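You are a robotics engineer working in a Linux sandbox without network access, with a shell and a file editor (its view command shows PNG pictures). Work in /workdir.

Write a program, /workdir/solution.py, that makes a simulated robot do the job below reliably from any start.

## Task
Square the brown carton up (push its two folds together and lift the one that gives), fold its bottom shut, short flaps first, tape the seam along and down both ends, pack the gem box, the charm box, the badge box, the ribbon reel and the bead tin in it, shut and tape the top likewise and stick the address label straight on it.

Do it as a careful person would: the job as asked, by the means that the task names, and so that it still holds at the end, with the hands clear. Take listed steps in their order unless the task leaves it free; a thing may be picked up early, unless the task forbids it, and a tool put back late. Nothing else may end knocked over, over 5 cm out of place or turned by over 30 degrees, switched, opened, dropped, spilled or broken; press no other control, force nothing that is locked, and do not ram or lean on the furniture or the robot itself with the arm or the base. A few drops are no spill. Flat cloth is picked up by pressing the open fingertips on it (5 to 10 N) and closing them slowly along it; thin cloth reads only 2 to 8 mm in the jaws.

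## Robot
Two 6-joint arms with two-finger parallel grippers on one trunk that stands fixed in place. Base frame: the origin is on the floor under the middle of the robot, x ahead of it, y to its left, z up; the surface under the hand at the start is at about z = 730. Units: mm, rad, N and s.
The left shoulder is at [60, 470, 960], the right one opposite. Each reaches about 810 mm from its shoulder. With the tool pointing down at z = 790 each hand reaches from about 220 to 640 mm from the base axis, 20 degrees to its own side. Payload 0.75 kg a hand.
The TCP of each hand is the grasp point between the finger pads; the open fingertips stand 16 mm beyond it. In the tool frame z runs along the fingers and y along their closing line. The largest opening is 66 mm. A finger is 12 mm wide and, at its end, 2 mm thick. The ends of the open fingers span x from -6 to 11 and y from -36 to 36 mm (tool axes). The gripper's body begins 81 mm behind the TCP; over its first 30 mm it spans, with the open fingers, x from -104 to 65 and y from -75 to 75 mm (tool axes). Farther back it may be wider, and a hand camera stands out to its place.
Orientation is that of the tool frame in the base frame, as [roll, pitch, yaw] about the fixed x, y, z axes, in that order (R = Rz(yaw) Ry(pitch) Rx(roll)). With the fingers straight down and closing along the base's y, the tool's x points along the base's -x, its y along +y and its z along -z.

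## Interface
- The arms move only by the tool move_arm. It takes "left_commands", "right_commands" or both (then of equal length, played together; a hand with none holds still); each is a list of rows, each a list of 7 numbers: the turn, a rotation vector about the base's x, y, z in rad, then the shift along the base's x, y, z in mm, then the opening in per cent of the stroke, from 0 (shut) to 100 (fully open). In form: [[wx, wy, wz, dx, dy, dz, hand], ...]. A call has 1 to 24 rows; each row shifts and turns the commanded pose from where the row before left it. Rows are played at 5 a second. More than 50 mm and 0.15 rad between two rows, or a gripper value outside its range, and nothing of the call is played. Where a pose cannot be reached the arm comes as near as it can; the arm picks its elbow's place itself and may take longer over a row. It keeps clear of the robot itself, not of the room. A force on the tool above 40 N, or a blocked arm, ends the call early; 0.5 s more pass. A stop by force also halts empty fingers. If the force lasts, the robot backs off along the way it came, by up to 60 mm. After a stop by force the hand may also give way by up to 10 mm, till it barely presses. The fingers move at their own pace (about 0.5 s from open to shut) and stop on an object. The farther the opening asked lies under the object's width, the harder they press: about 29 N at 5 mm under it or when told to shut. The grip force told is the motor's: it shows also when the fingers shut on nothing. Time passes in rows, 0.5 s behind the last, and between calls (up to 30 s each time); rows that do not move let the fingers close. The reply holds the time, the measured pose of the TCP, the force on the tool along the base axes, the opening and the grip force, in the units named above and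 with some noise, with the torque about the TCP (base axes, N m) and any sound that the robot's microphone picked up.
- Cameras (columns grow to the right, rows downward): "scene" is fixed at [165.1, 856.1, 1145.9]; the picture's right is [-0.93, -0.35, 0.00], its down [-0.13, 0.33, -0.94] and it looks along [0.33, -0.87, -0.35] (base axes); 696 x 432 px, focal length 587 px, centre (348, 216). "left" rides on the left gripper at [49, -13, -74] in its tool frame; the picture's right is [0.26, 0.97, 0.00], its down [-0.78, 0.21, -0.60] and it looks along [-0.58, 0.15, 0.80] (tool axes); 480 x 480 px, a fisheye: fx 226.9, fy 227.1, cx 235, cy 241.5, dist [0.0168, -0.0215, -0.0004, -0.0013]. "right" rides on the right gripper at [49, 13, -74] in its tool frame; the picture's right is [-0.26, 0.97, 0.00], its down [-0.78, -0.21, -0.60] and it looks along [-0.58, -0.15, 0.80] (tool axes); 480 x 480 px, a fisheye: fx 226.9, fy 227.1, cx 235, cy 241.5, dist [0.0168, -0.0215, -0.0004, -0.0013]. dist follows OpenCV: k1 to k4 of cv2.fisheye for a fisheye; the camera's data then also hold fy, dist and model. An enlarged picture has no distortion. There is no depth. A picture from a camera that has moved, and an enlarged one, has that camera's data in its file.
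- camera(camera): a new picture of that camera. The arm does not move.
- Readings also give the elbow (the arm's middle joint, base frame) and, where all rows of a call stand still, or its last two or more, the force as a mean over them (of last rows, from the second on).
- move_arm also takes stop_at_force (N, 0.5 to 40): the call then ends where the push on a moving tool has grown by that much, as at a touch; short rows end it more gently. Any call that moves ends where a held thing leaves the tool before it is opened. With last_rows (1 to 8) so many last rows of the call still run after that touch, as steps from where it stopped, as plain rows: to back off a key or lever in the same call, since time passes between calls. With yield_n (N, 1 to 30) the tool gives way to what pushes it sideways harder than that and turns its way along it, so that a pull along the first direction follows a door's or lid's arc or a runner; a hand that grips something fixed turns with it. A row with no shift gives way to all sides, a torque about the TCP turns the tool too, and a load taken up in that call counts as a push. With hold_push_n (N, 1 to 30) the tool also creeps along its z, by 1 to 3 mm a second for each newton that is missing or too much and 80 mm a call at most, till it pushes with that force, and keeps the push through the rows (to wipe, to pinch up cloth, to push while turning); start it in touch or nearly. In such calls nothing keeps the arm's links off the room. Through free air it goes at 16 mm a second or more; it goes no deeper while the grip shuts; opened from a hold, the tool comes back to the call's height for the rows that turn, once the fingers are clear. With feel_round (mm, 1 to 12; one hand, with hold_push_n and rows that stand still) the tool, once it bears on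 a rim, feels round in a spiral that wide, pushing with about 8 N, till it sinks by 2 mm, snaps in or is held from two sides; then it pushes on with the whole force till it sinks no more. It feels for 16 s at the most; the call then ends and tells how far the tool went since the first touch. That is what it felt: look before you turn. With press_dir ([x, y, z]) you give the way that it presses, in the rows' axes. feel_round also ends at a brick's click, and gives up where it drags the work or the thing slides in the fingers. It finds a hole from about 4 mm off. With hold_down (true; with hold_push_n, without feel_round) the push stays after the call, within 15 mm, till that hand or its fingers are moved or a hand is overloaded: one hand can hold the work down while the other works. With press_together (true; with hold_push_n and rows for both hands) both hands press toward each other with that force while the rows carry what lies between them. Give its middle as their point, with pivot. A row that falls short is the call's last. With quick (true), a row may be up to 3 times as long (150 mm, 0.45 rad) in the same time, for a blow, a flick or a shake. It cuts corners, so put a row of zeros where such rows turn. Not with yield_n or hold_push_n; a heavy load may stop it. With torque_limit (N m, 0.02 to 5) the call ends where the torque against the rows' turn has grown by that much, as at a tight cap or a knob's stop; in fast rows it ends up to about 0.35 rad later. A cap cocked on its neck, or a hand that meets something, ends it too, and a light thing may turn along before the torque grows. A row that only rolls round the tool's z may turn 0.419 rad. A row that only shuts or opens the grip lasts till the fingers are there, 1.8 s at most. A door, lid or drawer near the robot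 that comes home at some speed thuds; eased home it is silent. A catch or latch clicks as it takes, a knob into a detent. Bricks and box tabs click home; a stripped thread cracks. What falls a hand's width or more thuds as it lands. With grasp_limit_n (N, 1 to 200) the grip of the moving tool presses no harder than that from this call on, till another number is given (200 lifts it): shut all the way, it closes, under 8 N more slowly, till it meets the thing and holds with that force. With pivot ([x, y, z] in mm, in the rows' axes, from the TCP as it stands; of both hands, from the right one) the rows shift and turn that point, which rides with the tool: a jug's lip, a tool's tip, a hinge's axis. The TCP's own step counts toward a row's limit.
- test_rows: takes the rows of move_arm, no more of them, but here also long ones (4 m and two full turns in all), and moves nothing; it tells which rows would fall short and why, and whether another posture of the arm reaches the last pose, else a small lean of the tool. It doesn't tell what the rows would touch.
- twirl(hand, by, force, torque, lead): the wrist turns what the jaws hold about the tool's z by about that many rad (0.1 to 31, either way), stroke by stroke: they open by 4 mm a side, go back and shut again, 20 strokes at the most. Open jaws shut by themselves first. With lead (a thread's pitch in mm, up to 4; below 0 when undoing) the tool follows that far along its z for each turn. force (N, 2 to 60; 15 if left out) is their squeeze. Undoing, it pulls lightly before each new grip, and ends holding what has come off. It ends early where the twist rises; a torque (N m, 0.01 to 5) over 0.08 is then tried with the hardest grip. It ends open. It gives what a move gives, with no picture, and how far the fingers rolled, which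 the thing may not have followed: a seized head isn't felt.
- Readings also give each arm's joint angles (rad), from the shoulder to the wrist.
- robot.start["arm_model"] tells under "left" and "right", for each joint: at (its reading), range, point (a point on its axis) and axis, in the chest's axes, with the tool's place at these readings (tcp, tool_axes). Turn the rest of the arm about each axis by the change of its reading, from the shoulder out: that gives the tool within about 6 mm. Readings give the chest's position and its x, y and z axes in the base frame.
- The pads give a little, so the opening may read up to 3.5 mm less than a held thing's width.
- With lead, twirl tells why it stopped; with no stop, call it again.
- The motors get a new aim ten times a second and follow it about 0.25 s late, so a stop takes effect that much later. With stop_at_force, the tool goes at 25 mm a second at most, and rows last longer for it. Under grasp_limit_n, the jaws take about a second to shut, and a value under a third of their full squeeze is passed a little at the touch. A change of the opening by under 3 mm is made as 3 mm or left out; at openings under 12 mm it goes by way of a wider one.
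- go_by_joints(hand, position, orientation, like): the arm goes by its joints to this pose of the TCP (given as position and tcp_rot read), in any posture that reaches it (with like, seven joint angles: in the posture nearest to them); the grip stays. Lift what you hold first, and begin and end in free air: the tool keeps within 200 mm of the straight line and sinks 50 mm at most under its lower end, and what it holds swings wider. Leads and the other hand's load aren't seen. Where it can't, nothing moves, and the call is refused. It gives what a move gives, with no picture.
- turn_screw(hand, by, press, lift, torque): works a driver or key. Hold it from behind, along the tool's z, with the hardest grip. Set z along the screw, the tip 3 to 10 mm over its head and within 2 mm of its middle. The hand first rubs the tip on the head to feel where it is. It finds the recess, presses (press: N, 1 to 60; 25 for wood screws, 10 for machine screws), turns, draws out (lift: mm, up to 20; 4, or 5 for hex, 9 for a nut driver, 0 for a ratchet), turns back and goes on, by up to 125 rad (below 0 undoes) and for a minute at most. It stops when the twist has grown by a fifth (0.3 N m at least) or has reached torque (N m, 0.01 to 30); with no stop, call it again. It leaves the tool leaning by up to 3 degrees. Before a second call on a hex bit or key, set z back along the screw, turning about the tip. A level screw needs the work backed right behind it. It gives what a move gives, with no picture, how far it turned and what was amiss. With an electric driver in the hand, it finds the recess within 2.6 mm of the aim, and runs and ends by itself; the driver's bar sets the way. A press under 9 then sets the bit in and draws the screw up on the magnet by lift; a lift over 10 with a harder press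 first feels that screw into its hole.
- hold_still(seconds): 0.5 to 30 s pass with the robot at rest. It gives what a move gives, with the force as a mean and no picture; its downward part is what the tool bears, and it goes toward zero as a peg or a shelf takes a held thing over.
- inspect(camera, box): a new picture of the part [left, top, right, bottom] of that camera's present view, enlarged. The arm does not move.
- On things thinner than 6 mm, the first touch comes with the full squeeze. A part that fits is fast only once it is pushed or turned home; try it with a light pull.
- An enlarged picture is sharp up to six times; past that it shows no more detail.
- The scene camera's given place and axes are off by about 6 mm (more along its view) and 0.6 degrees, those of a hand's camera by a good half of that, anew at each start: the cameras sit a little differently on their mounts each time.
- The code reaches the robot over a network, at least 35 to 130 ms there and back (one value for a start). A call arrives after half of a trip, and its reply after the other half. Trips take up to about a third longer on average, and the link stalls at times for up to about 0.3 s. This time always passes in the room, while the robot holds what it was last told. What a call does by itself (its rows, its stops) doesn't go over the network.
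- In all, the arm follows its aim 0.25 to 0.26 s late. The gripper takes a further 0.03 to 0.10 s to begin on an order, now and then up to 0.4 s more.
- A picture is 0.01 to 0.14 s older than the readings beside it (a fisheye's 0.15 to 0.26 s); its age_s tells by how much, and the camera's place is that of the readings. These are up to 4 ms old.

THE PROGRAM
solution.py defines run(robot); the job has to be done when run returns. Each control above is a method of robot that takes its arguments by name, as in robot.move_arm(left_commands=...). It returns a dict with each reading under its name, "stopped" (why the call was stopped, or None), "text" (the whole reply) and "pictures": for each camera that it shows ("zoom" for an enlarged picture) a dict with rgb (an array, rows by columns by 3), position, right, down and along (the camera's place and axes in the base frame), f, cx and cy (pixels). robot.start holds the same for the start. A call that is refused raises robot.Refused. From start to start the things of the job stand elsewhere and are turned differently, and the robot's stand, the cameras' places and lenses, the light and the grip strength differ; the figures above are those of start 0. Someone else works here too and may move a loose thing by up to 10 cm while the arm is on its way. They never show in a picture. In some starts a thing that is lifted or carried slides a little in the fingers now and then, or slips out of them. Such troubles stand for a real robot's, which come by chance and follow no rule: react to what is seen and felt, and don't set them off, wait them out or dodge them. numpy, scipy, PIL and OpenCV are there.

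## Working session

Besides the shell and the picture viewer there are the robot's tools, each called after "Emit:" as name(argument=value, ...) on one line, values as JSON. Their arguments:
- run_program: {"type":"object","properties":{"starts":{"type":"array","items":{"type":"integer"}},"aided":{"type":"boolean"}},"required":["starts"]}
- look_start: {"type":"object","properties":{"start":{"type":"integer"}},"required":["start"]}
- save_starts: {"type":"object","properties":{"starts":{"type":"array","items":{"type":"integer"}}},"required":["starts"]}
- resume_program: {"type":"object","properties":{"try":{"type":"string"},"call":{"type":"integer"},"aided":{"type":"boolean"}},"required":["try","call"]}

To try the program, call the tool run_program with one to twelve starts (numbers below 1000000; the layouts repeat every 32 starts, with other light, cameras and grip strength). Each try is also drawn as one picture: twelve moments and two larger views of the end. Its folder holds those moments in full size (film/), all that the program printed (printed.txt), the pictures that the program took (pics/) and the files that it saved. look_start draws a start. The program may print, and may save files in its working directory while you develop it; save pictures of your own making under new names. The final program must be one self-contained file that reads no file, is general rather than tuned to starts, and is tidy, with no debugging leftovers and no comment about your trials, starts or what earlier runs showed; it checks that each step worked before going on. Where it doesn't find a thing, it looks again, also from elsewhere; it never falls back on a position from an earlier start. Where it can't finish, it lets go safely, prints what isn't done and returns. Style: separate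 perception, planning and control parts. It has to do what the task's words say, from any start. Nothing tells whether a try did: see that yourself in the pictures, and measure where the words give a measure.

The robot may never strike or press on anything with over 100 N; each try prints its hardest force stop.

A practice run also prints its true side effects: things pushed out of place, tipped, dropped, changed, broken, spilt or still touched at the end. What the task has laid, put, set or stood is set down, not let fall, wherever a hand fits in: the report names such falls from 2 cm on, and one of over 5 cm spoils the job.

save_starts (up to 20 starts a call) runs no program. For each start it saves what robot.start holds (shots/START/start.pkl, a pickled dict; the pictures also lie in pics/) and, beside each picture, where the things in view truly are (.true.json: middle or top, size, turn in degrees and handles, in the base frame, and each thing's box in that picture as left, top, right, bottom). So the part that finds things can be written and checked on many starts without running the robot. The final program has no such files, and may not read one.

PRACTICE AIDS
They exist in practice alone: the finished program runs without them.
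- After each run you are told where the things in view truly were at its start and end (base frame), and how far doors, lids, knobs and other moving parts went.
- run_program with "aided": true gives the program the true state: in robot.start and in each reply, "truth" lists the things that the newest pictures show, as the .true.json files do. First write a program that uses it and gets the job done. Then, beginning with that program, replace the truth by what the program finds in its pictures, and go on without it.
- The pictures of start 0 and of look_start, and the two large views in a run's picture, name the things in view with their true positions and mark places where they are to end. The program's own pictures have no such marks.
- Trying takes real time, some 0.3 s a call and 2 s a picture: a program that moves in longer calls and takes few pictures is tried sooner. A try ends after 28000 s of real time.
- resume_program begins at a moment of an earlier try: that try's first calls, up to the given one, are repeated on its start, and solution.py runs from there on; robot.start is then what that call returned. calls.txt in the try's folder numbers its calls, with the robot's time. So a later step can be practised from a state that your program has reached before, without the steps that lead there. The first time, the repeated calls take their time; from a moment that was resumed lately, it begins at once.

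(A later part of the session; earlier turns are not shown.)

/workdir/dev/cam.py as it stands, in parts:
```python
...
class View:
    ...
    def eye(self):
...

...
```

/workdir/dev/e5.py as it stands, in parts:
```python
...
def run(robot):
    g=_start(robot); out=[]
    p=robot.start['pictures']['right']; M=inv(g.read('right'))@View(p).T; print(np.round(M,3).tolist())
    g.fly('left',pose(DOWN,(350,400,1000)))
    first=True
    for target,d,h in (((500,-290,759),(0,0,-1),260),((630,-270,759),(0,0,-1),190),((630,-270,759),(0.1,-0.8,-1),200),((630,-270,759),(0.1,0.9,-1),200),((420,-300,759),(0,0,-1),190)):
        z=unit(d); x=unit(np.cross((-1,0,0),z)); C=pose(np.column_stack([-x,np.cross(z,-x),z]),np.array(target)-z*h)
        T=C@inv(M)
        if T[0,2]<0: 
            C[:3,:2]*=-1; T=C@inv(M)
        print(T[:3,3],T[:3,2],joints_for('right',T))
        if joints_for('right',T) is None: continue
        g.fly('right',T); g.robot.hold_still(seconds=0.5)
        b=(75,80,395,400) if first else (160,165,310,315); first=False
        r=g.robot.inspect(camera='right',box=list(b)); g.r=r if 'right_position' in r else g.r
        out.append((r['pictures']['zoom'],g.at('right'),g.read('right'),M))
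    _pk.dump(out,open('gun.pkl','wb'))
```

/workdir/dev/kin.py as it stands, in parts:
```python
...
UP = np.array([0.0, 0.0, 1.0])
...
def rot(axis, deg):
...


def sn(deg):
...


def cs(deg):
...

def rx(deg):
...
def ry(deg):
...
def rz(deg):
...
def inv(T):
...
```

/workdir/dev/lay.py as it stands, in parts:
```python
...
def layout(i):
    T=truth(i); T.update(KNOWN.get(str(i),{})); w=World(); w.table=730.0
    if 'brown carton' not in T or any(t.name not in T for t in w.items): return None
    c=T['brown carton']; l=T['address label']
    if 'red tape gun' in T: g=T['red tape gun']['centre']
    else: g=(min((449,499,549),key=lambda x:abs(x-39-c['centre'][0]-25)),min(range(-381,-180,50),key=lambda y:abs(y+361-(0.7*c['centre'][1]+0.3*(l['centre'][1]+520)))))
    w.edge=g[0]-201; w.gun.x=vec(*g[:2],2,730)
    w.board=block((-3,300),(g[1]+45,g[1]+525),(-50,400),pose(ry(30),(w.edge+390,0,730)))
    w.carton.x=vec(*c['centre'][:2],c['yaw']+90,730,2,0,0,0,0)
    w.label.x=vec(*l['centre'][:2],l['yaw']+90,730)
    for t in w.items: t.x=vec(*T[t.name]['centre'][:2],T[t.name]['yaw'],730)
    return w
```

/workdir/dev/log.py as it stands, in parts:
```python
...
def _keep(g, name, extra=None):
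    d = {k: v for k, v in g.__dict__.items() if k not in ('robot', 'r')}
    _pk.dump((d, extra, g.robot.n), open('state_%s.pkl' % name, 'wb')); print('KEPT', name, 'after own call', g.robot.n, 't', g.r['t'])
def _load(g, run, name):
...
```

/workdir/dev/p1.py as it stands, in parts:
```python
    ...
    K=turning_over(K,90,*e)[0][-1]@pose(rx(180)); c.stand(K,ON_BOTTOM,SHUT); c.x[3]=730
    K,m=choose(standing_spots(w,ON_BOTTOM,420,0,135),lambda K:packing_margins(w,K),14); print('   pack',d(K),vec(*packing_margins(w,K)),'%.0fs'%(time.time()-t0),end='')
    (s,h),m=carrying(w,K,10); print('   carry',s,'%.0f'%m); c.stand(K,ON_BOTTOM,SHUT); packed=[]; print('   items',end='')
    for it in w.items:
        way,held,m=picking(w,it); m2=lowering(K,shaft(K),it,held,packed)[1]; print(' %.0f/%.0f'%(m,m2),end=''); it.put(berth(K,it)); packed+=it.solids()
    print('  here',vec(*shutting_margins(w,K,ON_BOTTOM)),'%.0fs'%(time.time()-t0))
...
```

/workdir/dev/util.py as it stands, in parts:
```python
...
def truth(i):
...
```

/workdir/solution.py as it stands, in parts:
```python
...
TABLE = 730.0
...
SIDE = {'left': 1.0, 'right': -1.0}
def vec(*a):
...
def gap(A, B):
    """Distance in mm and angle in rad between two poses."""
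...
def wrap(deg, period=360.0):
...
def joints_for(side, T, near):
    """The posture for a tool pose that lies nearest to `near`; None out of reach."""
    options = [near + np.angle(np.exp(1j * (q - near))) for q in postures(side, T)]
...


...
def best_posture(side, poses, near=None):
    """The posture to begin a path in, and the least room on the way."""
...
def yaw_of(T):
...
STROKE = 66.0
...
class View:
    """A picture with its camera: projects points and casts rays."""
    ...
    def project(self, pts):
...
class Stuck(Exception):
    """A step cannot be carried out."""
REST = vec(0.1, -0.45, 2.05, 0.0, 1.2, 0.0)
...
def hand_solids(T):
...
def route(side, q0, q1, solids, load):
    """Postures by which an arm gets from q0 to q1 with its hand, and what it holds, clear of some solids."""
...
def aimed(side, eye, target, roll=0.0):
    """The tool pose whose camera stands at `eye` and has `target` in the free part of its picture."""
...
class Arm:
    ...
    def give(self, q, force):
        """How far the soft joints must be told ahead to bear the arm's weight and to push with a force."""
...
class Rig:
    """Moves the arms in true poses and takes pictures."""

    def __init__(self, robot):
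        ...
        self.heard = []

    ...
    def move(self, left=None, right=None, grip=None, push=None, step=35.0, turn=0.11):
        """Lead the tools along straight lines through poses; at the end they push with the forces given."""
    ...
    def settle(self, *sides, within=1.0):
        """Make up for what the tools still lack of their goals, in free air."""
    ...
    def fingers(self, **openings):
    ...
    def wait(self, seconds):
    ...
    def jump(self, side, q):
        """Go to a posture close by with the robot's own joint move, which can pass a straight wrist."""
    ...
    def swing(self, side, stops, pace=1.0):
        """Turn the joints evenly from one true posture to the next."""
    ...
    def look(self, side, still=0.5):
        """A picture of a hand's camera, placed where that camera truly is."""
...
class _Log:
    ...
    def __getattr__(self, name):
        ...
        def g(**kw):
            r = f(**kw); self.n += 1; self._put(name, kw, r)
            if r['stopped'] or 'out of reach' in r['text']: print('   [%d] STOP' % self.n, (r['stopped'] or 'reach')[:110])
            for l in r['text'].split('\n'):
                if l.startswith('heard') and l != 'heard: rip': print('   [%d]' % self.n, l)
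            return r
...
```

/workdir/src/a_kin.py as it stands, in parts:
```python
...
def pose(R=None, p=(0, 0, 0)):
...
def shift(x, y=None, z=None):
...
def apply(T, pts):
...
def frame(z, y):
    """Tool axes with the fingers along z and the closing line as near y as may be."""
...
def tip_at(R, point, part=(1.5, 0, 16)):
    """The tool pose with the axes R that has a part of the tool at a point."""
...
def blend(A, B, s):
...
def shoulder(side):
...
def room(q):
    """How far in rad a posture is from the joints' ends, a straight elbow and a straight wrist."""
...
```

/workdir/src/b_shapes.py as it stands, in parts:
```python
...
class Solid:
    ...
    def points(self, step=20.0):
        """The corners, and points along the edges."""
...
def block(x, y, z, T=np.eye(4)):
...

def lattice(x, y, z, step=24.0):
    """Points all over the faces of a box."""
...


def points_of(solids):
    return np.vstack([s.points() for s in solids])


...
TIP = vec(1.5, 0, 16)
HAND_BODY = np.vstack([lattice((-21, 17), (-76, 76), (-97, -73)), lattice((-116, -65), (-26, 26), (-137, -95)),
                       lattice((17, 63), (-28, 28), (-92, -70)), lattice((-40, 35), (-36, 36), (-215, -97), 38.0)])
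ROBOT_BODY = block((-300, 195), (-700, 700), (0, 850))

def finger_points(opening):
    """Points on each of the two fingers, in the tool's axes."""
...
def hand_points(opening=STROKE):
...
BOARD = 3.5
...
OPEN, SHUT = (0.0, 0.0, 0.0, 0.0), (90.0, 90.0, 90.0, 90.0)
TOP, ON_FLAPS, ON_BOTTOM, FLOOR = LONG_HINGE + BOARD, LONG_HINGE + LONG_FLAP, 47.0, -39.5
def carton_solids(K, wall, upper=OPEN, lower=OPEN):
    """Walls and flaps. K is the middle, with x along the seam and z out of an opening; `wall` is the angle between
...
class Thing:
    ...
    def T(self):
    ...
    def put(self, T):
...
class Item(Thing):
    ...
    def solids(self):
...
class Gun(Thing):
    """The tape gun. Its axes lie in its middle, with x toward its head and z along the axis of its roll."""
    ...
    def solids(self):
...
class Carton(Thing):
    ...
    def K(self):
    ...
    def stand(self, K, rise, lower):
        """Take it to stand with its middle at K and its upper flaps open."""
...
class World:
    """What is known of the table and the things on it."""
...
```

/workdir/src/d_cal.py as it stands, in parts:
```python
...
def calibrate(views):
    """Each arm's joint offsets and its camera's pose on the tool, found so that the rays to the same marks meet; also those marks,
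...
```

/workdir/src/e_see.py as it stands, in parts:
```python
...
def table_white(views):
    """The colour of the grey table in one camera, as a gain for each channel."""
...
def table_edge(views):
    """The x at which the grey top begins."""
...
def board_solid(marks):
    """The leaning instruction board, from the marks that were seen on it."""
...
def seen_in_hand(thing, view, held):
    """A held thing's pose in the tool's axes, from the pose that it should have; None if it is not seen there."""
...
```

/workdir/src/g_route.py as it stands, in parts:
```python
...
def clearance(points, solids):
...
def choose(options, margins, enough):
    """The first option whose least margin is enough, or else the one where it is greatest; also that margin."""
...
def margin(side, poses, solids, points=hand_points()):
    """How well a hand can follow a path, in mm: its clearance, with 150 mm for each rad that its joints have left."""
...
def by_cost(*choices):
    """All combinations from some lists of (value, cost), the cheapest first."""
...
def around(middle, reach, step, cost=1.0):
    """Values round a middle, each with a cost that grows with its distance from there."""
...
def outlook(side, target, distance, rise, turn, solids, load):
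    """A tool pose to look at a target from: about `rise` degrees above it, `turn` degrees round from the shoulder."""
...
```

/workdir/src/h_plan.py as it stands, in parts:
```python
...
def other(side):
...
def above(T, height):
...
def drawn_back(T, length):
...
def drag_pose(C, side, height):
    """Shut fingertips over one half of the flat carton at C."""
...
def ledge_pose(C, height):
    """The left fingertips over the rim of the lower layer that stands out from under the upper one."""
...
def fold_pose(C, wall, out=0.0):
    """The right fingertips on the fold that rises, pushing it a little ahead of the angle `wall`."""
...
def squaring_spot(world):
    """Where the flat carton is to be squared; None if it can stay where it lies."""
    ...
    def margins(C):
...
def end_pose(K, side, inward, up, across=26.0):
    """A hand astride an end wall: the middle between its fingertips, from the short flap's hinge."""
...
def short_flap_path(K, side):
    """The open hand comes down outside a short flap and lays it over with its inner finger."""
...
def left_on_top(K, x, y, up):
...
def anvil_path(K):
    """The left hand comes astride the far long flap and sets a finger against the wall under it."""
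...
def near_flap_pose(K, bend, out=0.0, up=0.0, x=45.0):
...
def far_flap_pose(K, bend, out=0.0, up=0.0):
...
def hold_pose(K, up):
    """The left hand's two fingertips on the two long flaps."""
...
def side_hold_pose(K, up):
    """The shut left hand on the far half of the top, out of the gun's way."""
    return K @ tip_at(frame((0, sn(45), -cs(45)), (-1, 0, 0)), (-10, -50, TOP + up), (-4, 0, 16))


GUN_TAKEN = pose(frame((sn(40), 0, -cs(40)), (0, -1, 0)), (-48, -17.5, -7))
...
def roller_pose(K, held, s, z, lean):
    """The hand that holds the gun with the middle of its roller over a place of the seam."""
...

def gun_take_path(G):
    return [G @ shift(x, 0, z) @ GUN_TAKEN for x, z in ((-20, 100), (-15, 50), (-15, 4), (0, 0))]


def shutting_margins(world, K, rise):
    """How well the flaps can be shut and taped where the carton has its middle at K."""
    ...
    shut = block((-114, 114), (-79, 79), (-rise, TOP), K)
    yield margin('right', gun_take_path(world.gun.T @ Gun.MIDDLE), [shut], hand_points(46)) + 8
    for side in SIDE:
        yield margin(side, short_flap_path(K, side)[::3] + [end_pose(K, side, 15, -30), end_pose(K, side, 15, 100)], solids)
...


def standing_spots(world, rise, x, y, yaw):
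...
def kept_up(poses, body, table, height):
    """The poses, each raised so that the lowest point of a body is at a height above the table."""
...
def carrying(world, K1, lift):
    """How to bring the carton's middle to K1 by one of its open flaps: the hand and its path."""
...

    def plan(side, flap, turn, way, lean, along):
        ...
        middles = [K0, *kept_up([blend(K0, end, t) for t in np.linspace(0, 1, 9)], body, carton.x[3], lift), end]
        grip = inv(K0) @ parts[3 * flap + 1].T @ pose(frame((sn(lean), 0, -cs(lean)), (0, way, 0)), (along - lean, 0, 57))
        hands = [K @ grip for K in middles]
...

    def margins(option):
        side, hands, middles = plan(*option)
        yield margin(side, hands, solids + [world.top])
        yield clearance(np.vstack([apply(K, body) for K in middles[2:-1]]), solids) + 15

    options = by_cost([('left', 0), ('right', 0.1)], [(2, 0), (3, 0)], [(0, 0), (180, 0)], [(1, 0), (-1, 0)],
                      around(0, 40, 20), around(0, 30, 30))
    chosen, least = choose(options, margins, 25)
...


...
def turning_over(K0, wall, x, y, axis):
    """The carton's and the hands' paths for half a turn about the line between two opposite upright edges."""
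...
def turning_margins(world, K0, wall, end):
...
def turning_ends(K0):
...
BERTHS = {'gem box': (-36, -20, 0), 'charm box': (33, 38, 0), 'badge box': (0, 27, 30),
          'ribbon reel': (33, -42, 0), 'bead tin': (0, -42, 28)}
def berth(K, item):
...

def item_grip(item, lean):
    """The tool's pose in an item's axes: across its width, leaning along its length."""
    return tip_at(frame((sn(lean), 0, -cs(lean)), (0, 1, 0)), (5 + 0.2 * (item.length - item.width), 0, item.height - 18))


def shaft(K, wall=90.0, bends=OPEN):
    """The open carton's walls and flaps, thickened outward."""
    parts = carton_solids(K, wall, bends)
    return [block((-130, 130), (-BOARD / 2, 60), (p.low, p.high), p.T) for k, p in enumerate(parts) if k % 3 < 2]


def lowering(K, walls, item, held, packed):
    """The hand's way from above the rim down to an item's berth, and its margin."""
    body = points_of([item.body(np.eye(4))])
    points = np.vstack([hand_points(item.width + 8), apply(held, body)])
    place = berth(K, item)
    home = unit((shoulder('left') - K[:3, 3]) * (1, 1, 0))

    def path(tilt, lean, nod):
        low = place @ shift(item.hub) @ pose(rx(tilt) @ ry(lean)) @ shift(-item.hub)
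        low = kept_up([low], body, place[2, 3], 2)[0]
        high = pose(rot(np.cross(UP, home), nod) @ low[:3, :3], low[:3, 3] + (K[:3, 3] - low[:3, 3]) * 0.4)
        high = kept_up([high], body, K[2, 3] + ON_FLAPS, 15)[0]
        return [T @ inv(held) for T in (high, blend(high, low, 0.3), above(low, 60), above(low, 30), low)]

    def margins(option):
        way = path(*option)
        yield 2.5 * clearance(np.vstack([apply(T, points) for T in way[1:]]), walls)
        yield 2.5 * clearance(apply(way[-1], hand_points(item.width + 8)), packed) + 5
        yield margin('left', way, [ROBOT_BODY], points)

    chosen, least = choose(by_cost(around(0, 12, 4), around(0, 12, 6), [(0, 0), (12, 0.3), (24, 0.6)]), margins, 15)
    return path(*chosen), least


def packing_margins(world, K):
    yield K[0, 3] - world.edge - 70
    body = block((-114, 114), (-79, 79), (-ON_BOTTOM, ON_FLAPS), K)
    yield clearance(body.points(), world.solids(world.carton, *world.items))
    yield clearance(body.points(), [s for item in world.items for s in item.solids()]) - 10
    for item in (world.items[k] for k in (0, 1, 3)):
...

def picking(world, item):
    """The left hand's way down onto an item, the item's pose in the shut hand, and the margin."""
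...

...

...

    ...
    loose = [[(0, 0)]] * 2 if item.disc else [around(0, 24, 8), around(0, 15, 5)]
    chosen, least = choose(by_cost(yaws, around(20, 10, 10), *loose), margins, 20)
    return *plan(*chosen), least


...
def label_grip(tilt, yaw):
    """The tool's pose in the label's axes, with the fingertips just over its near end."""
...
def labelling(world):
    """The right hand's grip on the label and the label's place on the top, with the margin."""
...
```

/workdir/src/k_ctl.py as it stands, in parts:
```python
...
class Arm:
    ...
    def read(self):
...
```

```bash
cd /workdir/src; python3 - <<'EOF'
s=open('b_shapes.py').read()
a=s.index('def lattice'); b=s.index('def points_of')
s=s[:a]+s[b:]
s=s.replace('''def points_of(solids):
    return np.vstack([s.points() for s in solids])''','''def points_of(solids, step=20.0):
    return np.vstack([s.points(step) for s in solids])''')
a=s.index('HAND_BODY = '); b=s.index('ROBOT_BODY')
s=s[:a]+'''HAND_BODY = points_of([block((-21, 17), (-76, 76), (-97, -73)), block((-116, -65), (-26, 26), (-137, -95)),
                       block((17, 63), (-28, 28), (-92, -70)), block((-40, 35), (-36, 36), (-215, -97))], 13)
'''+s[b:]
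open('b_shapes.py','w').write(s)

s=open('h_plan.py').read()
s=s.replace("return K @ tip_at(frame((0, sn(45), -cs(45)), (-1, 0, 0)), (-10, -50, TOP + up), (-4, 0, 16))","return K @ tip_at(rz(37) @ frame((0, sn(45), -cs(45)), (-1, 0, 0)), (-10, -50, TOP + up), (-4, 0, 16))")
s=s.replace('''def gun_take_path(G):
    return [G @ shift(x, 0, z) @ GUN_TAKEN for x, z in ((-20, 100), (-15, 50), (-15, 4), (0, 0))]
''','''def gun_path(G, solids):
    """The right hand's way down to the gun's handle, a little to its right where the room is tight; and the margin."""
    path = lambda y: [G @ shift(x, y, z) @ GUN_TAKEN for x, z in ((-20, 100), (-15, 50), (-15, 4), (0, 0))]
    aside, least = choose((0, -8, -16), lambda y: [margin('right', path(y), solids)], 12)
    return path(aside), least
''')
s=s.replace("    yield margin('right', gun_take_path(world.gun.T @ Gun.MIDDLE), [shut], hand_points(46)) + 8\n","    yield gun_path(world.gun.T @ Gun.MIDDLE, [shut])[1] + 8\n")
s=s.replace('''(along - lean, 0, 57))''','''(along - 0.8 * lean, 0, 57))''')
s=s.replace('''        yield margin(side, hands, solids + [world.top])
''','''        yield 2 * clearance(apply(hands[1], hand_points(40)), parts[:3 * option[1]] + parts[3 * option[1] + 3:]) + 10
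        yield 2 * clearance(apply(hands[1], HAND_BODY), parts) + 10
        yield margin(side, hands, solids + [world.top])
''').replace("around(0, 40, 20), around(0, 30, 30))","around(0, 50, 12.5), around(0, 30, 30))")
a=s.index('def item_grip'); b=s.index('def picking')
s=s[:a]+'''def item_grip(item, lean):
    """The tool's pose in an item's axes: across its width, leaning along its length."""
    along = 0.3 * (item.length - item.width) * (BERTHS[item.name][2] == 0)
    return tip_at(frame((sn(lean), 0, -cs(lean)), (0, 1, 0)), (along + 4, 0, item.height - 15))


def shaft(K, wall, bends):
    """The open carton's walls and flaps, thickened outward."""
    parts = carton_solids(K, wall, bends)
    return [block((-130, 130), (-BOARD / 2, 60), (p.low, p.high), p.T) for k, p in enumerate(parts) if k % 3 < 2]


def lowering_path(K, item, held, tilt, lean, inward, lift, nod):
    """The hand's way from above the rim to an item's berth, with the item tilted a little where that makes room."""
    body, place = points_of([item.body(np.eye(4))]), berth(K, item)
    low = place @ shift(item.hub - (inward, 0, 0)) @ pose(rx(tilt) @ ry(lean)) @ shift(-item.hub)
    low = kept_up([low], body, place[2, 3], lift)[0]
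    nod = rot(np.cross(UP, shoulder('left') - K[:3, 3]), nod)
    high = pose(nod @ low[:3, :3], low[:3, 3] + 0.4 * (K[:3, 3] - low[:3, 3]))
    high = kept_up([high], body, K[2, 3] + ON_FLAPS, 15)[0]
    return [T @ inv(held) for T in (high, blend(high, above(low, 60), 0.5), above(low, 60), above(low, 30), low)]


def lowering(carton, item, held, packed):
    """The best such way for an item as it sits in the hand, and its margin."""
    walls, hand = shaft(carton.K, carton.wall, carton.x[5:]), hand_points(item.width + 8)
    body = apply(held, points_of([item.body(np.eye(4))]))

    def room_in(option):
        way = lowering_path(carton.K, item, held, *option, 0)
        yield clearance(apply(way[-1], hand), walls)
        yield min(clearance(apply(way[-1], body), walls) + 3, clearance(apply(way[-1], hand), packed) + 3)
        yield clearance(np.vstack([apply(T, hand) for T in way[2:-1]]), walls)

    lifts = [(2, 0), (7, 0.8), (12, 1.6), (16, 2.4)]
    chosen, least = choose(by_cost(around(0, 12, 4), around(0, 10, 5), around(0, 4, 4), lifts), room_in, 6)
    ways = [lowering_path(carton.K, item, held, *chosen, nod) for nod in (0, 12, 24)]
    return choose(ways, lambda way: [margin('left', way, [ROBOT_BODY])], 20)[0], least


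def packing_margins(world, K):
    yield K[0, 3] - world.edge - 55
    body = block((-114, 114), (-79, 79), (-ON_BOTTOM, ON_FLAPS), K)
    yield clearance(body.points(), world.solids(world.carton, *world.items))
    yield clearance(body.points(), [s for item in world.items for s in item.solids()]) - 25
    for item in world.items[:2]:
        s, across, _ = BERTHS[item.name]
        way = lowering_path(K, item, inv(item_grip(item, 25)), 4 * np.sign(s * across), 0, 0, 10, 12)
        yield margin('left', way, [ROBOT_BODY])


'''+s[b:]
s=s.replace("around(20, 10, 10), *loose)","around(23, 8, 8), *loose)")
open('h_plan.py','w').write(s)
EOF
cd ../dev; sed -i 's/m2=lowering(K,shaft(K),it,held,packed)\[1\]/wy,m2=lowering(c,it,held,packed); print(" [%.0f %.0f]"%(margin("left",wy,[ROBOT_BODY]),apply(wy[-1]@held,points_of([it.body(np.eye(4))]))[:,2].min()-berth(K,it)[2,3]),end="")/; s/packing_margins(w,K),14/packing_margins(w,K),20/' p1.py; sed -i 's/^exec(open(.lay.py.).read())/exec(open("lay.py").read()); np.set_printoptions(legacy="1.25")/' p1.py; python3 p1.py 1 20 15 3 10
```

```text
1 E 298 gun -281.0 from (460,80,0) sq (505,65,-6) 1s
   shut (418,-60,144) [50. 50. 28. 45. 60. 75. 39. 52. 79.] 1s
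   carry left 28   flip [428. -15. 100.] [60. 66. 36.  6.] 7s
   pack (372,60,153) [19. 40. 23. 19. 63.] 8s   carry left 43
   items [40 12] 29/6 [72 12] 40/6 [74 2] 23/7 [43 16] 28/6 [56 2] 29/9  here [    4.    40. -1350.    45.    20.    -9.     9.    39.    66.] 9s
   top (420,-60,144) [52. 49. 22. 45. 59. 53. 23. 22. 61.] label ((-10.0, 25.0, 36), 23.160240944507223) 9s
20 E 348.0 gun -181.0 from (497,153,0) sq False 0s
   shut (406,-30,144) [-12.  29.  -3.  -4.  69.  68.  33.  53.  94.] 2s
   carry left -1   flip [446.  15.  90.] [28. 33. 42. 21.] 5s
   pack (432,90,129) [ 29. 104.  20.  22.  69.] 6s   carry left 61
   items [47 12] 22/6 [52 12] 23/6 [52 2] 52/7 [57 16] 35/6 [57 2] 30/9  here [   14.   104. -1350.    55.    83. -1350.    14.    66.    71.] 6s
   top (432,-15,144) [14. 44. 24. 11. 73. 27. 10. 31. 70.] label ((-10.0, 25.0, 36), 16.96557929406768) 7s
15 E 248.0 gun -381.0 from (410,-20,0) sq (490,-20,-12) 1s
   shut (418,-60,144) [100.  47.  28.  27.  60.  75.  39.  52.  79.] 1s
   carry left 31   flip [428. -15. 100.] [110.  19.  27.   8.] 6s
   pack (360,90,153) [ 57.  28. -21.  41.  51.] 7s   carry left 5
   items [59 2] -63/7 [67 12] 21/6 [86 2] 21/7 [61 16] 29/6 [61 2] 22/7  here [   42.    28. -1350.    27.    12. -1350.     3.    43.    69.] 11s
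   top (420,-60,144) [102.  66.  22.  27.  59.  67.  23.  22.  61.] label ((-10.0, 30.0, 36), 27.24101814613732) 11s
3 E 248.0 gun -331.0 from (384,59,-6) sq (475,-1,-12) 1s
   shut (418,-60,144) [100.  67.  28.  41.  60.  75.  39.  52.  79.] 1s
   carry left 26   flip [428. -15. 100.] [110.  48.  36.   8.] 6s
   pack (384,60,135) [81. 53. 25. 21. 67.] 7s   carry left 38
   items [45 12] 25/6 [61 12] 25/6 [63 2] 24/7 [56 16] 26/6 [58 2] 21/9  here [   66.    53. -1350.    41.    54.    44.   -70.    47.    91.] 7s
   top (420,-60,144) [102.  66.  22.  41.  59.  67.  23.  22.  61.] label ((-10.0, 25.0, 36), 27.24101814613732) 8s
10 E 248.0 gun -181.0 from (441,167,-1) sq (490,167,-12) 1s
   shut (370,-15,150) [52.  6. 15. 27. 39. 70. 54. 52. 75.] 3s
   carry left 18   flip [380.  30.  90.] [62. 29. -7. -9.] 9s
   pack (384,60,135) [81. 53. 84. 21. 67.] 9s   carry left 53
   items [45 12] 27/6 [61 12] 33/6 [63 2] 42/7 [56 16] 35/6 [58 2] 23/9  here [   66.    53. -1350.    66.    54.    44.   -70.    47.    91.] 10s
   top (396,-45,138) [78.  0. 13. 15. 56.  2.  7. 15. 66.] label ((0.0, 25.0, 36), 25.182069312382623) 12s
```

```bash
cd /workdir/src; cat > m_crew.py <<'EOF'


# ---------------------------------------------------------------- control: getting about and looking
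# where the camera stands, what it looks at, and its roll: for the left hand, and mirrored for the right
SURVEY = (((380, 370, 1080), (470, 360), 0), ((500, 330, 1060), (590, 330), 0), ((440, 120, 1010), (400, 0), -45),
          ((380, 90, 1080), (450, 30), 0), ((540, 70, 950), (650, -50), 75), ((220, 0, 1090), (600, 150), 45),
          ((270, 100, 1070), (750, 200), 105), ((240, 180, 1030), (600, -100), 15), ((230, 470, 1120), (450, 100), -45),
          ((530, 460, 950), (500, -50), 45), ((270, 490, 990), (550, 150), 30), ((230, 450, 1050), (550, 150), 90))


class Crew(Rig):
    """The two arms among the things on the table."""

    def __init__(self, robot):
        super().__init__(robot)
        self.world = World()

    def obstacles(self, side, *without):
        return self.world.solids(*without) + [self.world.top] + hand_solids(self.arm[other(side)].at)

    def go(self, side, q, *without):
        arm = self.arm[side]
        self.swing(side, route(side, arm.aim + arm.offsets, q, self.obstacles(side, *without), arm.points))

    def fly(self, side, *path):
        """Bring a hand to the beginning of a path, in a posture from which it can follow the rest."""
        arm = self.arm[side]
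        q, least = best_posture(side, path, arm.aim + arm.offsets)
        if q is None:
            raise Stuck('the %s hand cannot reach its place' % side)
        self.go(side, q)

    def rest(self, side):
        q = self.arm[side].aim
        self.go(side, np.r_[REST[:3], q[3], 0.5 * np.sign(q[4]), q[5]])

    def look_at(self, side, target, distance, rise, turn=0.0):
        self.fly(side, outlook(side, target, distance, rise, turn, self.obstacles(side), self.arm[side].points))
        return self.look(side)

    def survey(self):
        """Look the table over, learn from that how the arms and cameras truly stand, and find everything."""
        self.wait(1.0)
        for side in SIDE:
            self.jump(side, self.arm[side].q)
        self.go('left', REST)
        views = []
        for side in ('right', 'left'):
            mirror = vec(1, SIDE[side], 1)
            for eye, target, roll in SURVEY:
                self.go(side, joints_for(side, aimed(side, eye * mirror, (*target, 750) * mirror, roll * SIDE[side]), REST))
                views.append(self.look(side))
            self.go(side, REST)
        found, marks, rays = calibrate(views)
        if rays < 500:
            raise Stuck('the cameras see too little to be calibrated')
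        for side, arm in self.arm.items():
            arm.offsets, arm.camera = found[side]
            arm.white = table_white([v for v in views if v.side == side])
        for v in views:
            self.arm[v.side].place(v)
        world = self.world
        world.table, world.edge, world.board = TABLE, table_edge(views), board_solid(marks)
        missing = [thing for thing in world.loose if not sighted(thing, views, world)]
        for thing in missing:
            self.seek(thing)
        world.table = np.median([thing.x[3] for thing in world.loose])
        for thing in world.loose:
            thing.x[3] = (thing.x[3] + world.table) / 2

    def seek(self, thing):
        """Look for a thing all over the table."""
        views = []
        places = [(self.world.edge + x, y) for y in range(-480, 481, 160) for x in (110, 290)]
        last = (450, 0) if thing.x is None else thing.x[:2]
        for place in sorted(places, key=lambda p: np.linalg.norm(np.subtract(p, last))):
            views.append(self.look_at('left' if place[1] >= 0 else 'right', vec(*place, TABLE), 330, 65))
            if sighted(thing, views[-4:], self.world):
                return
        raise Stuck('the %s is nowhere to be seen' % thing.name)

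    def find(self, thing, *outlooks):
        """Look at a thing from some outlooks (hand, distance, rise, turn) till it is seen where it was expected."""
        for _ in range(4):
            expected = thing.centre
            views = [self.look_at(side, expected, *outlook_) for side, *outlook_ in outlooks]
            if not sighted(thing, views, self.world):
                self.seek(thing)
            elif np.linalg.norm(thing.centre - expected) < 0.25 * thing.size:
                return views
        raise Stuck('the %s cannot be made out' % thing.name)

    def find_carton(self):
        return self.find(self.world.carton, ('left', 340, 50), ('right', 340, 50))

    def touch(self, side, T):
        """Set the fingertips down on what lies under the pose T; tells how much higher than there it is."""
        self.move(**{side: above(T, 10)})
        self.settle(side, within=2)
        self.move(**{side: above(T, -6)}, step=4)
        tips = np.vstack(finger_points(self.arm[side].width))
        return apply(self.arm[side].at, tips)[:, 2].min() - apply(T, tips)[:, 2].min()
EOF
cat > n_job.py <<'EOF'


# ---------------------------------------------------------------- the job
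def both(make):
    return {side: make(side) for side in SIDE}


def along(K, *force):
    return K[:3, :3] @ force


def drag_flat(crew, spot):
    """Slide the flat carton under the fingertips of both hands."""
    C = crew.world.carton.T
    for side in SIDE:
        crew.fly(side, drag_pose(C, side, 60), drag_pose(C, side, 0), drag_pose(spot, side, 0))
    crew.move(**both(lambda s: drag_pose(C, s, 15)), grip=both(lambda s: 0))
    crew.move(**both(lambda s: drag_pose(C, s, -4)), step=6)
    crew.move(**both(lambda s: drag_pose(spot, s, -4)), step=12, turn=0.05)
    crew.move(**both(lambda s: drag_pose(spot, s, 60)))
    crew.world.carton.put(spot)


def open_folds(crew):
    """Pin the lower layer, push the far fold toward the near one and lead it up and over till the creases give."""
    carton = crew.world.carton
    C, wall = carton.T, min(carton.wall, 58)
    crew.fly('right', above(fold_pose(C, wall, 22), 70), *(fold_pose(C, a) for a in (wall, 90, 132)))
    crew.fly('left', drawn_back(ledge_pose(C, 12), 60), ledge_pose(C, 0))
    crew.move(drawn_back(ledge_pose(C, 12), 15), above(fold_pose(C, wall, 22), 20), grip={'left': 0, 'right': 40})
    if wall < 10:
        C_right = above(C, crew.touch('right', above(fold_pose(C, 0, 22), -2)))
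    else:
        C_right = C
    crew.move(right=fold_pose(C_right, wall, 22))
    crew.move(ledge_pose(C, 10))
    crew.settle('left', 'right')
    C_left = above(C, crew.touch('left', ledge_pose(C, 0)))
    print('touch', C_left[2, 3] - C[2, 3], C_right[2, 3] - C[2, 3])
    crew.move(ledge_pose(C_left, -5.5), push={'left': (0, 0, -12)})
    arc = lambda a, b, step: [fold_pose(C_right, w) for w in np.linspace(a, b, 2 + int(abs(b - a) / step))]
    crew.move(right=fold_pose(C_right, wall), step=4)
    crew.move(right=arc(wall, 132, 4))
    crew.move(right=arc(132, 58, 7) + arc(58, 132, 7), step=15)
    crew.wait(5)
    crew.move(right=arc(132, 58, 7), step=15)
    crew.move(ledge_pose(C_left, 8), fold_pose(C_right, 58, 10))
    crew.move(drawn_back(ledge_pose(C, 15), 40), above(fold_pose(C, 58, 60), 60))
    carton.x[4] = 87


def square_carton(crew):
    carton = crew.world.carton
    for drags in range(7):
        crew.find_carton()
        if carton.wall > 82:
            return
        spot = squaring_spot(crew.world) if carton.wall < 10 and drags != 3 else None
        if spot is None:
            open_folds(crew)
        else:
            drag_flat(crew, spot)
    raise Stuck('the carton does not stay square')


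def carry_carton(crew, K, rise, lower, lift):
    """Take the carton by a flap and stand it with its middle at K."""
    (side, path), least = carrying(crew.world, K, lift)
    print('carry', side, least)
    crew.fly(side, *path)
    crew.move(**{side: path[0]}, grip={side: 40})
    crew.move(**{side: path[1]}, step=15)
    crew.settle(side, within=2)
    crew.fingers(**{side: 0})
    if not 1 < crew.arm[side].width < 8:
        raise Stuck('the flap was missed')
    crew.move(**{side: path[2:-2]}, step=15, turn=0.08)
    crew.move(**{side: above(path[-2], -2)}, step=6)
    crew.fingers(**{side: 40})
    crew.world.carton.stand(K, rise, lower)
    crew.move(**{side: path[-1]}, step=15)


def stand_at_best(crew, spots, margins, rise, lower, lift):
    """Bring the carton to a spot that suits the next step, unless it stands at one."""
    carton = crew.world.carton
    best, wanted = choose(spots, margins, 20)
    print('spot', best[:2, 3], yaw_of(best), vec(*margins(best)))
    for _ in range(3):
        if carton.rise and min(margins(carton.K)) >= min(wanted - 8, 8):
            return
        carry_carton(crew, best, rise, lower, lift)
        crew.find_carton()


def stand_carton(crew):
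    world = crew.world
    stand_at_best(crew, standing_spots(world, ON_FLAPS, 430, -60, 144), lambda K: shutting_margins(world, K, ON_FLAPS), ON_FLAPS, OPEN, 15)


def fold_short_flaps(crew):
    """Lay both short flaps over and pinch them far in, so that they spring back no further than level."""
    carton = crew.world.carton
    K = carton.K
    paths = both(lambda s: short_flap_path(K, s))
    down = both(lambda s: (0, 0, -2))
    for side in SIDE:
        crew.fly(side, *paths[side], end_pose(K, side, 15, -30), end_pose(K, side, 15, 100))
    crew.move(**both(lambda s: paths[s][:2]), grip=both(lambda s: STROKE))
    crew.move(**both(lambda s: paths[s][2:7]), step=8, push=both(lambda s: along(K, -2.5 * SIDE[s], 0, -2.5)))
    crew.move(**both(lambda s: paths[s][7:] + [end_pose(K, s, 15, -30)]), step=8, push=down)
    crew.move(**both(lambda s: end_pose(K, s, 11, -30)), grip=both(lambda s: 26), step=2, push=down)
    crew.fingers(left=26, right=26)
    crew.move(**both(lambda s: end_pose(K, s, 15, -30)), grip=both(lambda s: STROKE), step=2)
    crew.move(**both(lambda s: end_pose(K, s, 15, 100)))
    carton.x[5:7] = 85
    crew.find_carton()


def fold_long_flaps(crew):
    """Fold the long flaps one after the other; the left hand is left holding both down."""
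    carton = crew.world.carton
    K = carton.K
    anvil = anvil_path(K)
    crew.fly('left', *anvil, far_flap_pose(K, 0, 25), hold_pose(K, 0))
    crew.fly('right', near_flap_pose(K, 0, 25, 60), near_flap_pose(K, 0, 15), near_flap_pose(K, 90, x=-25))
    crew.move(anvil[0], near_flap_pose(K, 0, 25, 60), grip={'left': 45, 'right': STROKE})
    crew.move(anvil[1:], [near_flap_pose(K, 0, 15), near_flap_pose(K, 0)])
    for a, b in ((0, 20), (20, 45), (45, 70), (70, 90)):
        crew.move([anvil[-1]] * 4, [near_flap_pose(K, bend) for bend in np.linspace(a, b, 5)[1:]], step=8,
                  push={'left': along(K, 0, 6 * cs(b), 0), 'right': along(K, 0, -6 * cs(b), -6 * sn(b))})
    pin = near_flap_pose(K, 90, up=-1)
    crew.move(right=pin, push={'right': (0, 0, -14)})
    print('pin', crew.arm['right'].lag)
    crew.move([left_on_top(K, 150, -65, 50), left_on_top(K, 150, -110, 55)])
    crew.move(far_flap_pose(K, 0, 25), grip={'left': 0})
    for a, b in ((0, 20), (20, 45), (45, 70), (70, 90)):
        crew.move([far_flap_pose(K, bend) for bend in np.linspace(a, b, 5)[1:]], [pin] * 4, step=8,
                  push={'left': along(K, 0, 5 * cs(b), -5 * sn(b)), 'right': along(K, 0, -3 * cs(b), -14)})
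    crew.move(right=near_flap_pose(K, 90, up=3, x=-25), push={'right': (0, 0, -4)}, step=10)
    crew.move(far_flap_pose(K, 90, up=10), push={'left': (0, 0, -3)})
    crew.move(hold_pose(K, 10), grip={'left': 50}, push={'left': (0, 0, -3)}, step=5)
    crew.move(hold_pose(K, -1), push={'left': (0, 0, -12)}, step=5)
    print('hold', crew.arm['left'].lag)
    crew.move(right=near_flap_pose(K, 90, 40, 100, x=-25))
    carton.x[5:] = 90


def take_gun(crew):
    world, arm = crew.world, crew.arm['right']
    gun = world.gun
    crew.find(gun, ('right', 260, 65))
    G = gun.T @ Gun.MIDDLE
    path = gun_path(G, world.solids(gun))[0]
    crew.fly('right', *path)
    crew.move(right=path[1:], grip={'right': STROKE}, step=15)
    crew.settle('right')
    crew.fingers(right=0)
    print('gun width', arm.width)
    if not 12 < arm.width < 26:
        raise Stuck('the handle was missed')
    gun.home, gun.x = gun.x, None
    arm.load, arm.weight = apply(GUN_HELD, points_of(Gun.BODY)), 5.0
    crew.move(right=above(path[-1], 200), step=15)
    return path


def put_gun_back(crew, path):
    arm = crew.arm['right']
    crew.fly('right', above(path[-1], 200), path[-1])
    crew.move(right=above(path[-1], 2), step=15)
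    crew.fingers(right=STROKE)
    arm.load, arm.weight = np.zeros((0, 3)), 0.0
    crew.move(right=path[::-1][2:])
    crew.world.gun.x = crew.world.gun.home


def tape_seam(crew):
    """Run the gun up the far end, along the seam and down the near end, while the left hand holds the carton."""
    world, carton = crew.world, crew.world.carton
    way_back = take_gun(crew)
    K = carton.K
    held = GUN_HELD
    P = lambda s, z, lean: roller_pose(K, held, s, z, lean)
    crew.fly('right', P(-190, 40, 0), P(-126, -50, 0), P(-126, 12, 0), P(0, 12, 22), P(126, 12, 55), P(126, -50, 55))
    held = seen_in_hand(world.gun, crew.look('right'), held)
    if held is None:
        raise Stuck('the gun is not seen in the hand')
    print('held', world.gun.match.x, world.gun.match.share, apply(held, Gun.ROLLER) - apply(GUN_HELD, Gun.ROLLER))
    roll = lambda path, *force, step=5: crew.move(right=[P(*p) for p in path], push={'right': along(K, *force)}, step=step)
    crew.move(hold_pose(K, -1), push={'left': (0, 0, -15)})
    roll([(-150, -45, 0), (-140, -56, 0)], 0, 0, 0, step=15)
    crew.settle('right')
    roll([(-124, -52, 0)], 6.5, 0, -2)
    roll([(-124, -2, 0)], 6.5, 0, -2)
    print('far', len(crew.heard))
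    roll([(-113.5 - 12 * cs(a), 12 * sn(a), a / 9) for a in range(15, 91, 15)], 0, 0, -9, step=4)
    roll([(-50, 12, 15)], 0, 0, -9)
    crew.move(hold_pose(K, -1))
    crew.move([hold_pose(K, 30), left_on_top(K, 150, -110, 65)], step=15)
    roll([(60, 12, 30), (100, 12, 35)], 0, 0, -9)
    print('top', len(crew.heard))
    crew.move([side_hold_pose(K @ shift(20, -40, 0), 60), side_hold_pose(K, 20)], grip={'left': 0})
    crew.move(side_hold_pose(K, -1), push={'left': (0, 0, -15)}, step=5)
    roll([(112, 12, 42), (122, 10, 48), (128, 2, 52), (128, -10, 55)], 0, 0, -3, step=4)
    roll([(123.75, -12, 55)], -5.5, 0, -2, step=2)
    roll([(123.75, -52, 55)], -5.5, 0, -2)
    print('near', len(crew.heard))
    roll([(135, -50, 50)], 0, 0, 0)
    roll([(150, -20, 45), (150, 70, 30)], 0, 0, 0, step=10)
    crew.move(side_hold_pose(K, -1))
    crew.move([side_hold_pose(K, 30), drawn_back(side_hold_pose(K, 50), 60)], step=15)
    crew.rest('left')
    put_gun_back(crew, way_back)
    crew.find_carton()


def turn_over(crew):
    world, carton = crew.world, crew.world.carton
    end, least = choose(turning_ends(carton.K), lambda end: turning_margins(world, carton.K, carton.wall, end), 15)
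    print('turn', end, least)
    middles, hands, ends, _ = turning_over(carton.K, carton.wall, *end)
    squeeze = lambda K: both(lambda s: along(K @ CLAMP, -8 * SIDE[s], 0, 0))
    for side in SIDE:
        crew.fly(side, above(ends[side][0], 90), ends[side][0], *hands[side])
    crew.move(**both(lambda s: ends[s][0]), grip=both(lambda s: STROKE))
    crew.move(**both(lambda s: blend(hands[s][0], ends[s][0], 0.25)))
    crew.move(**both(lambda s: hands[s][0]), step=5)
    crew.move(**both(lambda s: [hands[s][0]] * 3), push=squeeze(middles[0]))
    crew.move(**both(lambda s: above(hands[s][0], 20)), push=squeeze(middles[0]), step=5)
    for k in range(1, len(middles), 3):
        crew.move(**both(lambda s: [above(T, 20) for T in hands[s][k:k + 3]]), push=squeeze(middles[k + 2]), step=15, turn=0.08)
    crew.move(**both(lambda s: above(hands[s][-1], -2)), push=squeeze(middles[-1]), step=5)
    crew.move(**both(lambda s: [above(hands[s][-1], -2)] * 3))
    crew.move(**both(lambda s: above(ends[s][1], 10)), step=10)
    crew.move(**both(lambda s: above(drawn_back(ends[s][1], 15), 120)))
    carton.stand(middles[-1] @ pose(rx(180)), ON_BOTTOM, SHUT)
    carton.x[3] = world.table
    crew.find_carton()


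def stand_for_packing(crew):
    world = crew.world
    stand_at_best(crew, standing_spots(world, ON_BOTTOM, 420, 30, 135), lambda K: packing_margins(world, K), ON_BOTTOM, SHUT, 10)
    crew.rest('right')


def pack_item(crew, item, packed):
    world, arm = crew.world, crew.arm['left']
    crew.find(item, ('left', 200, 70))
    for _ in range(3):
        way, held, least = picking(world, item)
        crew.fly('left', *way)
        crew.move(way[0], grip={'left': STROKE})
        expected = item.T
        if sighted(item, [crew.look('left')], world) and gap(expected, item.T)[0] < 15:
            break
        crew.find(item, ('left', 200, 70))
    way, held, least = picking(world, item)
    crew.move(way[:2], step=15)
    crew.settle('left')
    crew.move(way[2], step=8)
    crew.fingers(left=0)
    print('pick', item.name, least, arm.width, arm.lag)
    item.x, where = None, item.x
    crew.move(above(way[2], 50), step=12)
    held = seen_in_hand(item, crew.look('left'), held)
    print('   held', item.match.x, item.match.share)
    arm.load = apply(held, points_of([item.body(np.eye(4))]))
    way, least = lowering(world.carton, item, held, packed)
    print('   lower', least)
    crew.fly('left', *way)
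    crew.move(way[1:3], step=15)
    crew.settle('left')
    crew.move(way[3:], step=8)
    crew.settle('left', within=2)
    crew.fingers(left=item.width + 8)
    arm.load = np.zeros((0, 3))
    crew.move(way[::-1][1:], step=15)
    item.x = where
    item.put(berth(world.carton.K, item))
    print('   in', sighted(item, [crew.look('left')], world, False), apply(inv(world.carton.K), item.T[:3, 3]), item.match.share)


def pack(crew):
    packed = []
    for item in crew.world.items:
        pack_item(crew, item, packed)
        packed += item.solids()
    for item in crew.world.items:
        item.x = None
    crew.find_carton()


def stand_for_shutting(crew):
    world = crew.world
    stand_at_best(crew, standing_spots(world, ON_BOTTOM, 420, -45, 144), lambda K: shutting_margins(world, K, ON_BOTTOM), ON_BOTTOM, SHUT, 2)


def stick_label(crew):
    world, arm = crew.world, crew.arm['right']
    label, K = world.label, world.carton.K
    crew.find(label, ('right', 220, 65, -30), ('right', 220, 50, 40))
    (yaw, tilt, half), least = labelling(world)
    print('label', yaw, tilt, half, least)
    L = label.T @ shift(label.hub)
    take = L @ label_grip(tilt, yaw)
    away = lambda x, z=0: L @ shift(-x, 0, z) @ inv(L) @ take
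    crew.fly('right', away(60, 60), away(35), take)
    crew.move(right=away(35), grip={'right': 30})
    crew.settle('right')
    crew.move(right=take, step=8)
    crew.settle('right')
    crew.fingers(right=0)
    crew.move(right=away(5, 30), step=5)
    crew.move(right=away(5, 120), step=15)
    place = K @ shift(0, half, TOP)
    lay = place @ label_grip(30, yaw)
    crew.fly('right', above(lay, 90), above(lay, 8))
    crew.move(right=above(lay, 50), step=10)
    crew.settle('right')
    crew.move(right=above(lay, 8), step=5)
    dab = lambda x, y, z: tip_at(along_left(), apply(place, (x, y, z)), (-4, 0, 16))
    crew.fly('left', dab(35, 0, 60), dab(35, 0, 0))
    crew.move(dab(35, 0, 15), grip={'left': 0})
    crew.move(dab(35, 0, -1), push={'left': (0, 0, -6)}, step=5)
    crew.fingers(right=26)
    crew.move(right=place @ shift(-30, 0, 12) @ inv(place) @ lay, step=4)
    crew.move(right=place @ shift(-60, 0, 80) @ inv(place) @ lay)
    for x in (0, -35):
        crew.move([above(crew.arm['left'].goal, 15), dab(x, 0, 15)], step=10)
        crew.move(dab(x, 0, -1), push={'left': (0, 0, -6)}, step=5)
    crew.move(above(crew.arm['left'].goal, 60))
    crew.find_carton()


def along_left():
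    return rz(-65) @ frame((sn(30), 0, -cs(30)), (0, 1, 0))


STEPS = (('survey', Crew.survey), ('square', square_carton), ('stand', stand_carton), ('short', fold_short_flaps),
         ('long', fold_long_flaps), ('tape', tape_seam), ('turn', turn_over), ('packspot', stand_for_packing),
         ('pack', pack), ('topspot', stand_for_shutting), ('short2', fold_short_flaps), ('long2', fold_long_flaps),
         ('tape2', tape_seam), ('label', stick_label))
EOF
cd ../dev; cat > harness.py <<'EOF'


# ================================================================ DEVELOPMENT ONLY
import pickle as _pk, sys as _sys, glob as _glob, traceback as _tb, os as _os, time as _time
np.set_printoptions(precision=1, suppress=True, linewidth=200, legacy='1.25')
_NAMES = {'carton': 'brown carton', 'tape gun': 'red tape gun'}
_print = print
def print(*a, **k): _print(*[round(x, 2) if isinstance(x, float) else x for x in a], **k)
class _Log:
    def __init__(self, robot):
        self._r = robot; self.Refused = robot.Refused; self.start = robot.start; self.n = 0; self.truth = {}; self.fresh = {}; self.last = robot.start
        self._f = open('log.pkl', 'wb'); self._put('start', {}, robot.start)
    def _put(self, name, kw, r):
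        d = {k: v for k, v in r.items() if k != 'pictures'}
        d['pictures'] = {c: {k: v for k, v in p.items() if k != 'rgb'} for c, p in r.get('pictures', {}).items()}
        _pk.dump((self.n, name, kw, d), self._f); self._f.flush()
        if r.get('pictures'):
            self.fresh = {t['name']: t for t in r.get('truth', [])}; self.truth.update(self.fresh)
    def __getattr__(self, name):
        f = getattr(self._r, name)
        def g(**kw):
            r = f(**kw); self.n += 1; self._put(name, kw, r)
            if r['stopped'] or 'out of reach' in r['text']: print('   [%d] STOP' % self.n, (r['stopped'] or [l for l in r['text'].split('\n') if 'reach' in l][0])[:130], _where())
            for l in r['text'].split('\n'):
                if l.startswith('heard') and l != 'heard: rip': print('   [%d]' % self.n, l, _where())
            return r
        return g
def _where(): return '<' + ' '.join('%s:%d' % (f.name, f.lineno) for f in _tb.extract_stack() if f.name in _JOBFUNS)[-70:] + '>'
_JOBFUNS = {n for n, f in list(globals().items()) if callable(f) and hasattr(f, '__code__') and f.__code__.co_varnames[:1] == ('crew',)} | {'go', 'touch', 'settle'}
_G = {}
def _flaps(T): return ' '.join('%s=%.0f' % (''.join(w[0] for w in n.split()[2:]).upper(), t['now']) for n, t in sorted(T.items()) if 'now' in t and n.startswith('brown'))
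_sighted = sighted
def sighted(thing, views, world, anywhere=True):
    ok = _sighted(thing, views, world, anywhere); log = _G['log']; T = log.truth
    if len(views) > 20 and ok: return ok
    if not ok: print('   [%d] NOT SEEN' % log.n, thing.name); return ok
    t = T.get(_NAMES.get(thing.name, thing.name)); m = thing.match; extra = ''
    if t and thing.name == 'carton':
        c = thing.parts(thing.x)['brown']; extra = 'err %s %.1f | %s' % (min((s.T[:3, 3] - t['centre'] for s in c[::3]), key=np.linalg.norm), wrap(thing.x[2] - t['yaw'], 90), _flaps(T))
    elif t: extra = 'err %s %.1f' % (thing.x[:2] - t['centre'][:2], wrap(thing.x[2] - t['yaw'], 90))
    if thing.name == 'carton' or _G.get('all'): print('   [%d]' % log.n, thing.name, np.round(thing.x).astype(int), '%.2f' % m.share, extra)
    return ok
_look = Rig.look
def _lookkeep(self, side):
    v = _look(self, side); _G.setdefault('views', []).append((_G['log'].n, {k: x for k, x in v.__dict__.items() if k != 'tints'})); return v
Rig.look = _lookkeep
def _zoom(p, half=150):
    v = View(_G['log'].start['pictures']['scene'] if 'scene' in _G['log'].start.get('pictures', {}) else _G['log'].camera(camera='scene')['pictures']['scene']); c = v.project(p); r = half * v.f[0] / np.linalg.norm(v.eye - p)
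    return _G['log'].inspect(camera='scene', box=[int(max(0, c[0] - r)), int(max(0, c[1] - r)), int(min(696, c[0] + r)), int(min(432, c[1] + r))])
def _tr(tag=''):
    log = _G['log']; log.camera(camera='scene'); c = log.fresh.get('brown carton', {}); print(tag, '[%d]' % log.n, c.get('centre'), c.get('yaw'), c.get('tilt'), _flaps(log.fresh))
class _Pick(_pk.Pickler):
    def persistent_id(self, o):
        if isinstance(o, _Log): return 'log'
        if isinstance(o, type) and o.__name__ in globals() and globals()[o.__name__] is o and o.__module__ == Crew.__module__: return o.__name__
class _Unpick(_pk.Unpickler):
    def persistent_load(self, n): return _G['log'] if n == 'log' else globals()[n]
def _key(r): return '%.0f_%.0f_%.0f' % (r['left_position'][0] // 1, r['right_position'][1] // 1, r['t'] // 1)
def run(robot):
    log = _G['log'] = _Log(robot); first = 0
    if robot.start['t'] > 5:
        best = None
        for f in _glob.glob('/workdir/runs/*/state_*.key'):
            t, *p = map(float, open(f).read().split()); d = abs(t - robot.start['t']) / 20 + np.abs(np.r_[robot.start['left_position'], robot.start['right_position']] - p).max()
            if best is None or (round(d, 1), -_os.path.getmtime(f)) < best[0]: best = ((round(d, 1), -_os.path.getmtime(f)), f)
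        first, log.n, crew = _Unpick(open(best[1][:-4] + '.pkl', 'rb')).load(); crew.reply = robot.start; print('resumed', best[1][14:], best[0][0])
    else: crew = Crew(log)
    _G['crew'] = crew
    try:
        for k, (name, step) in list(enumerate(STEPS))[first:]:
            t0 = _time.process_time(); step(crew); crew.wait(0.5); r = crew.reply; crew.reply = {a: b for a, b in r.items() if a != 'pictures'}
            _Pick(open('state_%s.pkl' % name, 'wb')).dump((k + 1, log.n, crew)); open('state_%s.key' % name, 'w').write(' '.join(map(str, [r['t'], *r['left_position'], *r['right_position']])))
            print('== %s done at call %d (cpu %.0f)' % (name, log.n, _time.process_time() - t0))
            if name == 'survey':
                w = crew.world; print('   table %.1f E %.0f' % (w.table, w.edge), 'gun', w.gun.x[:2], 'label', w.label.x[:3], 'shares', vec(*[t.match.share for t in w.loose]) * 10)
            if name == _STOP: break
    except (Stuck, robot.Refused) as e:
        print('FAILED', repr(e), [(f.name, f.lineno) for f in _tb.extract_tb(e.__traceback__)][1:])
    finally:
        _pk.dump(_G.get('views', [])[24 if first == 0 and _STOP != 'survey' else 0:], open('views.pkl', 'wb'))
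EOF
cat > mk2.sh <<'EOF'
#!/bin/bash
# mk2.sh STOPSTEP [extra files]
cd /workdir/dev; stop=$1; shift; (cat /workdir/src/[a-y]_*.py harness.py "$@"; echo "_STOP = '$stop'") > /workdir/solution.py; python3 -m py_compile /workdir/solution.py
EOF
./mk2.sh stand
```

```text
(no output)
```

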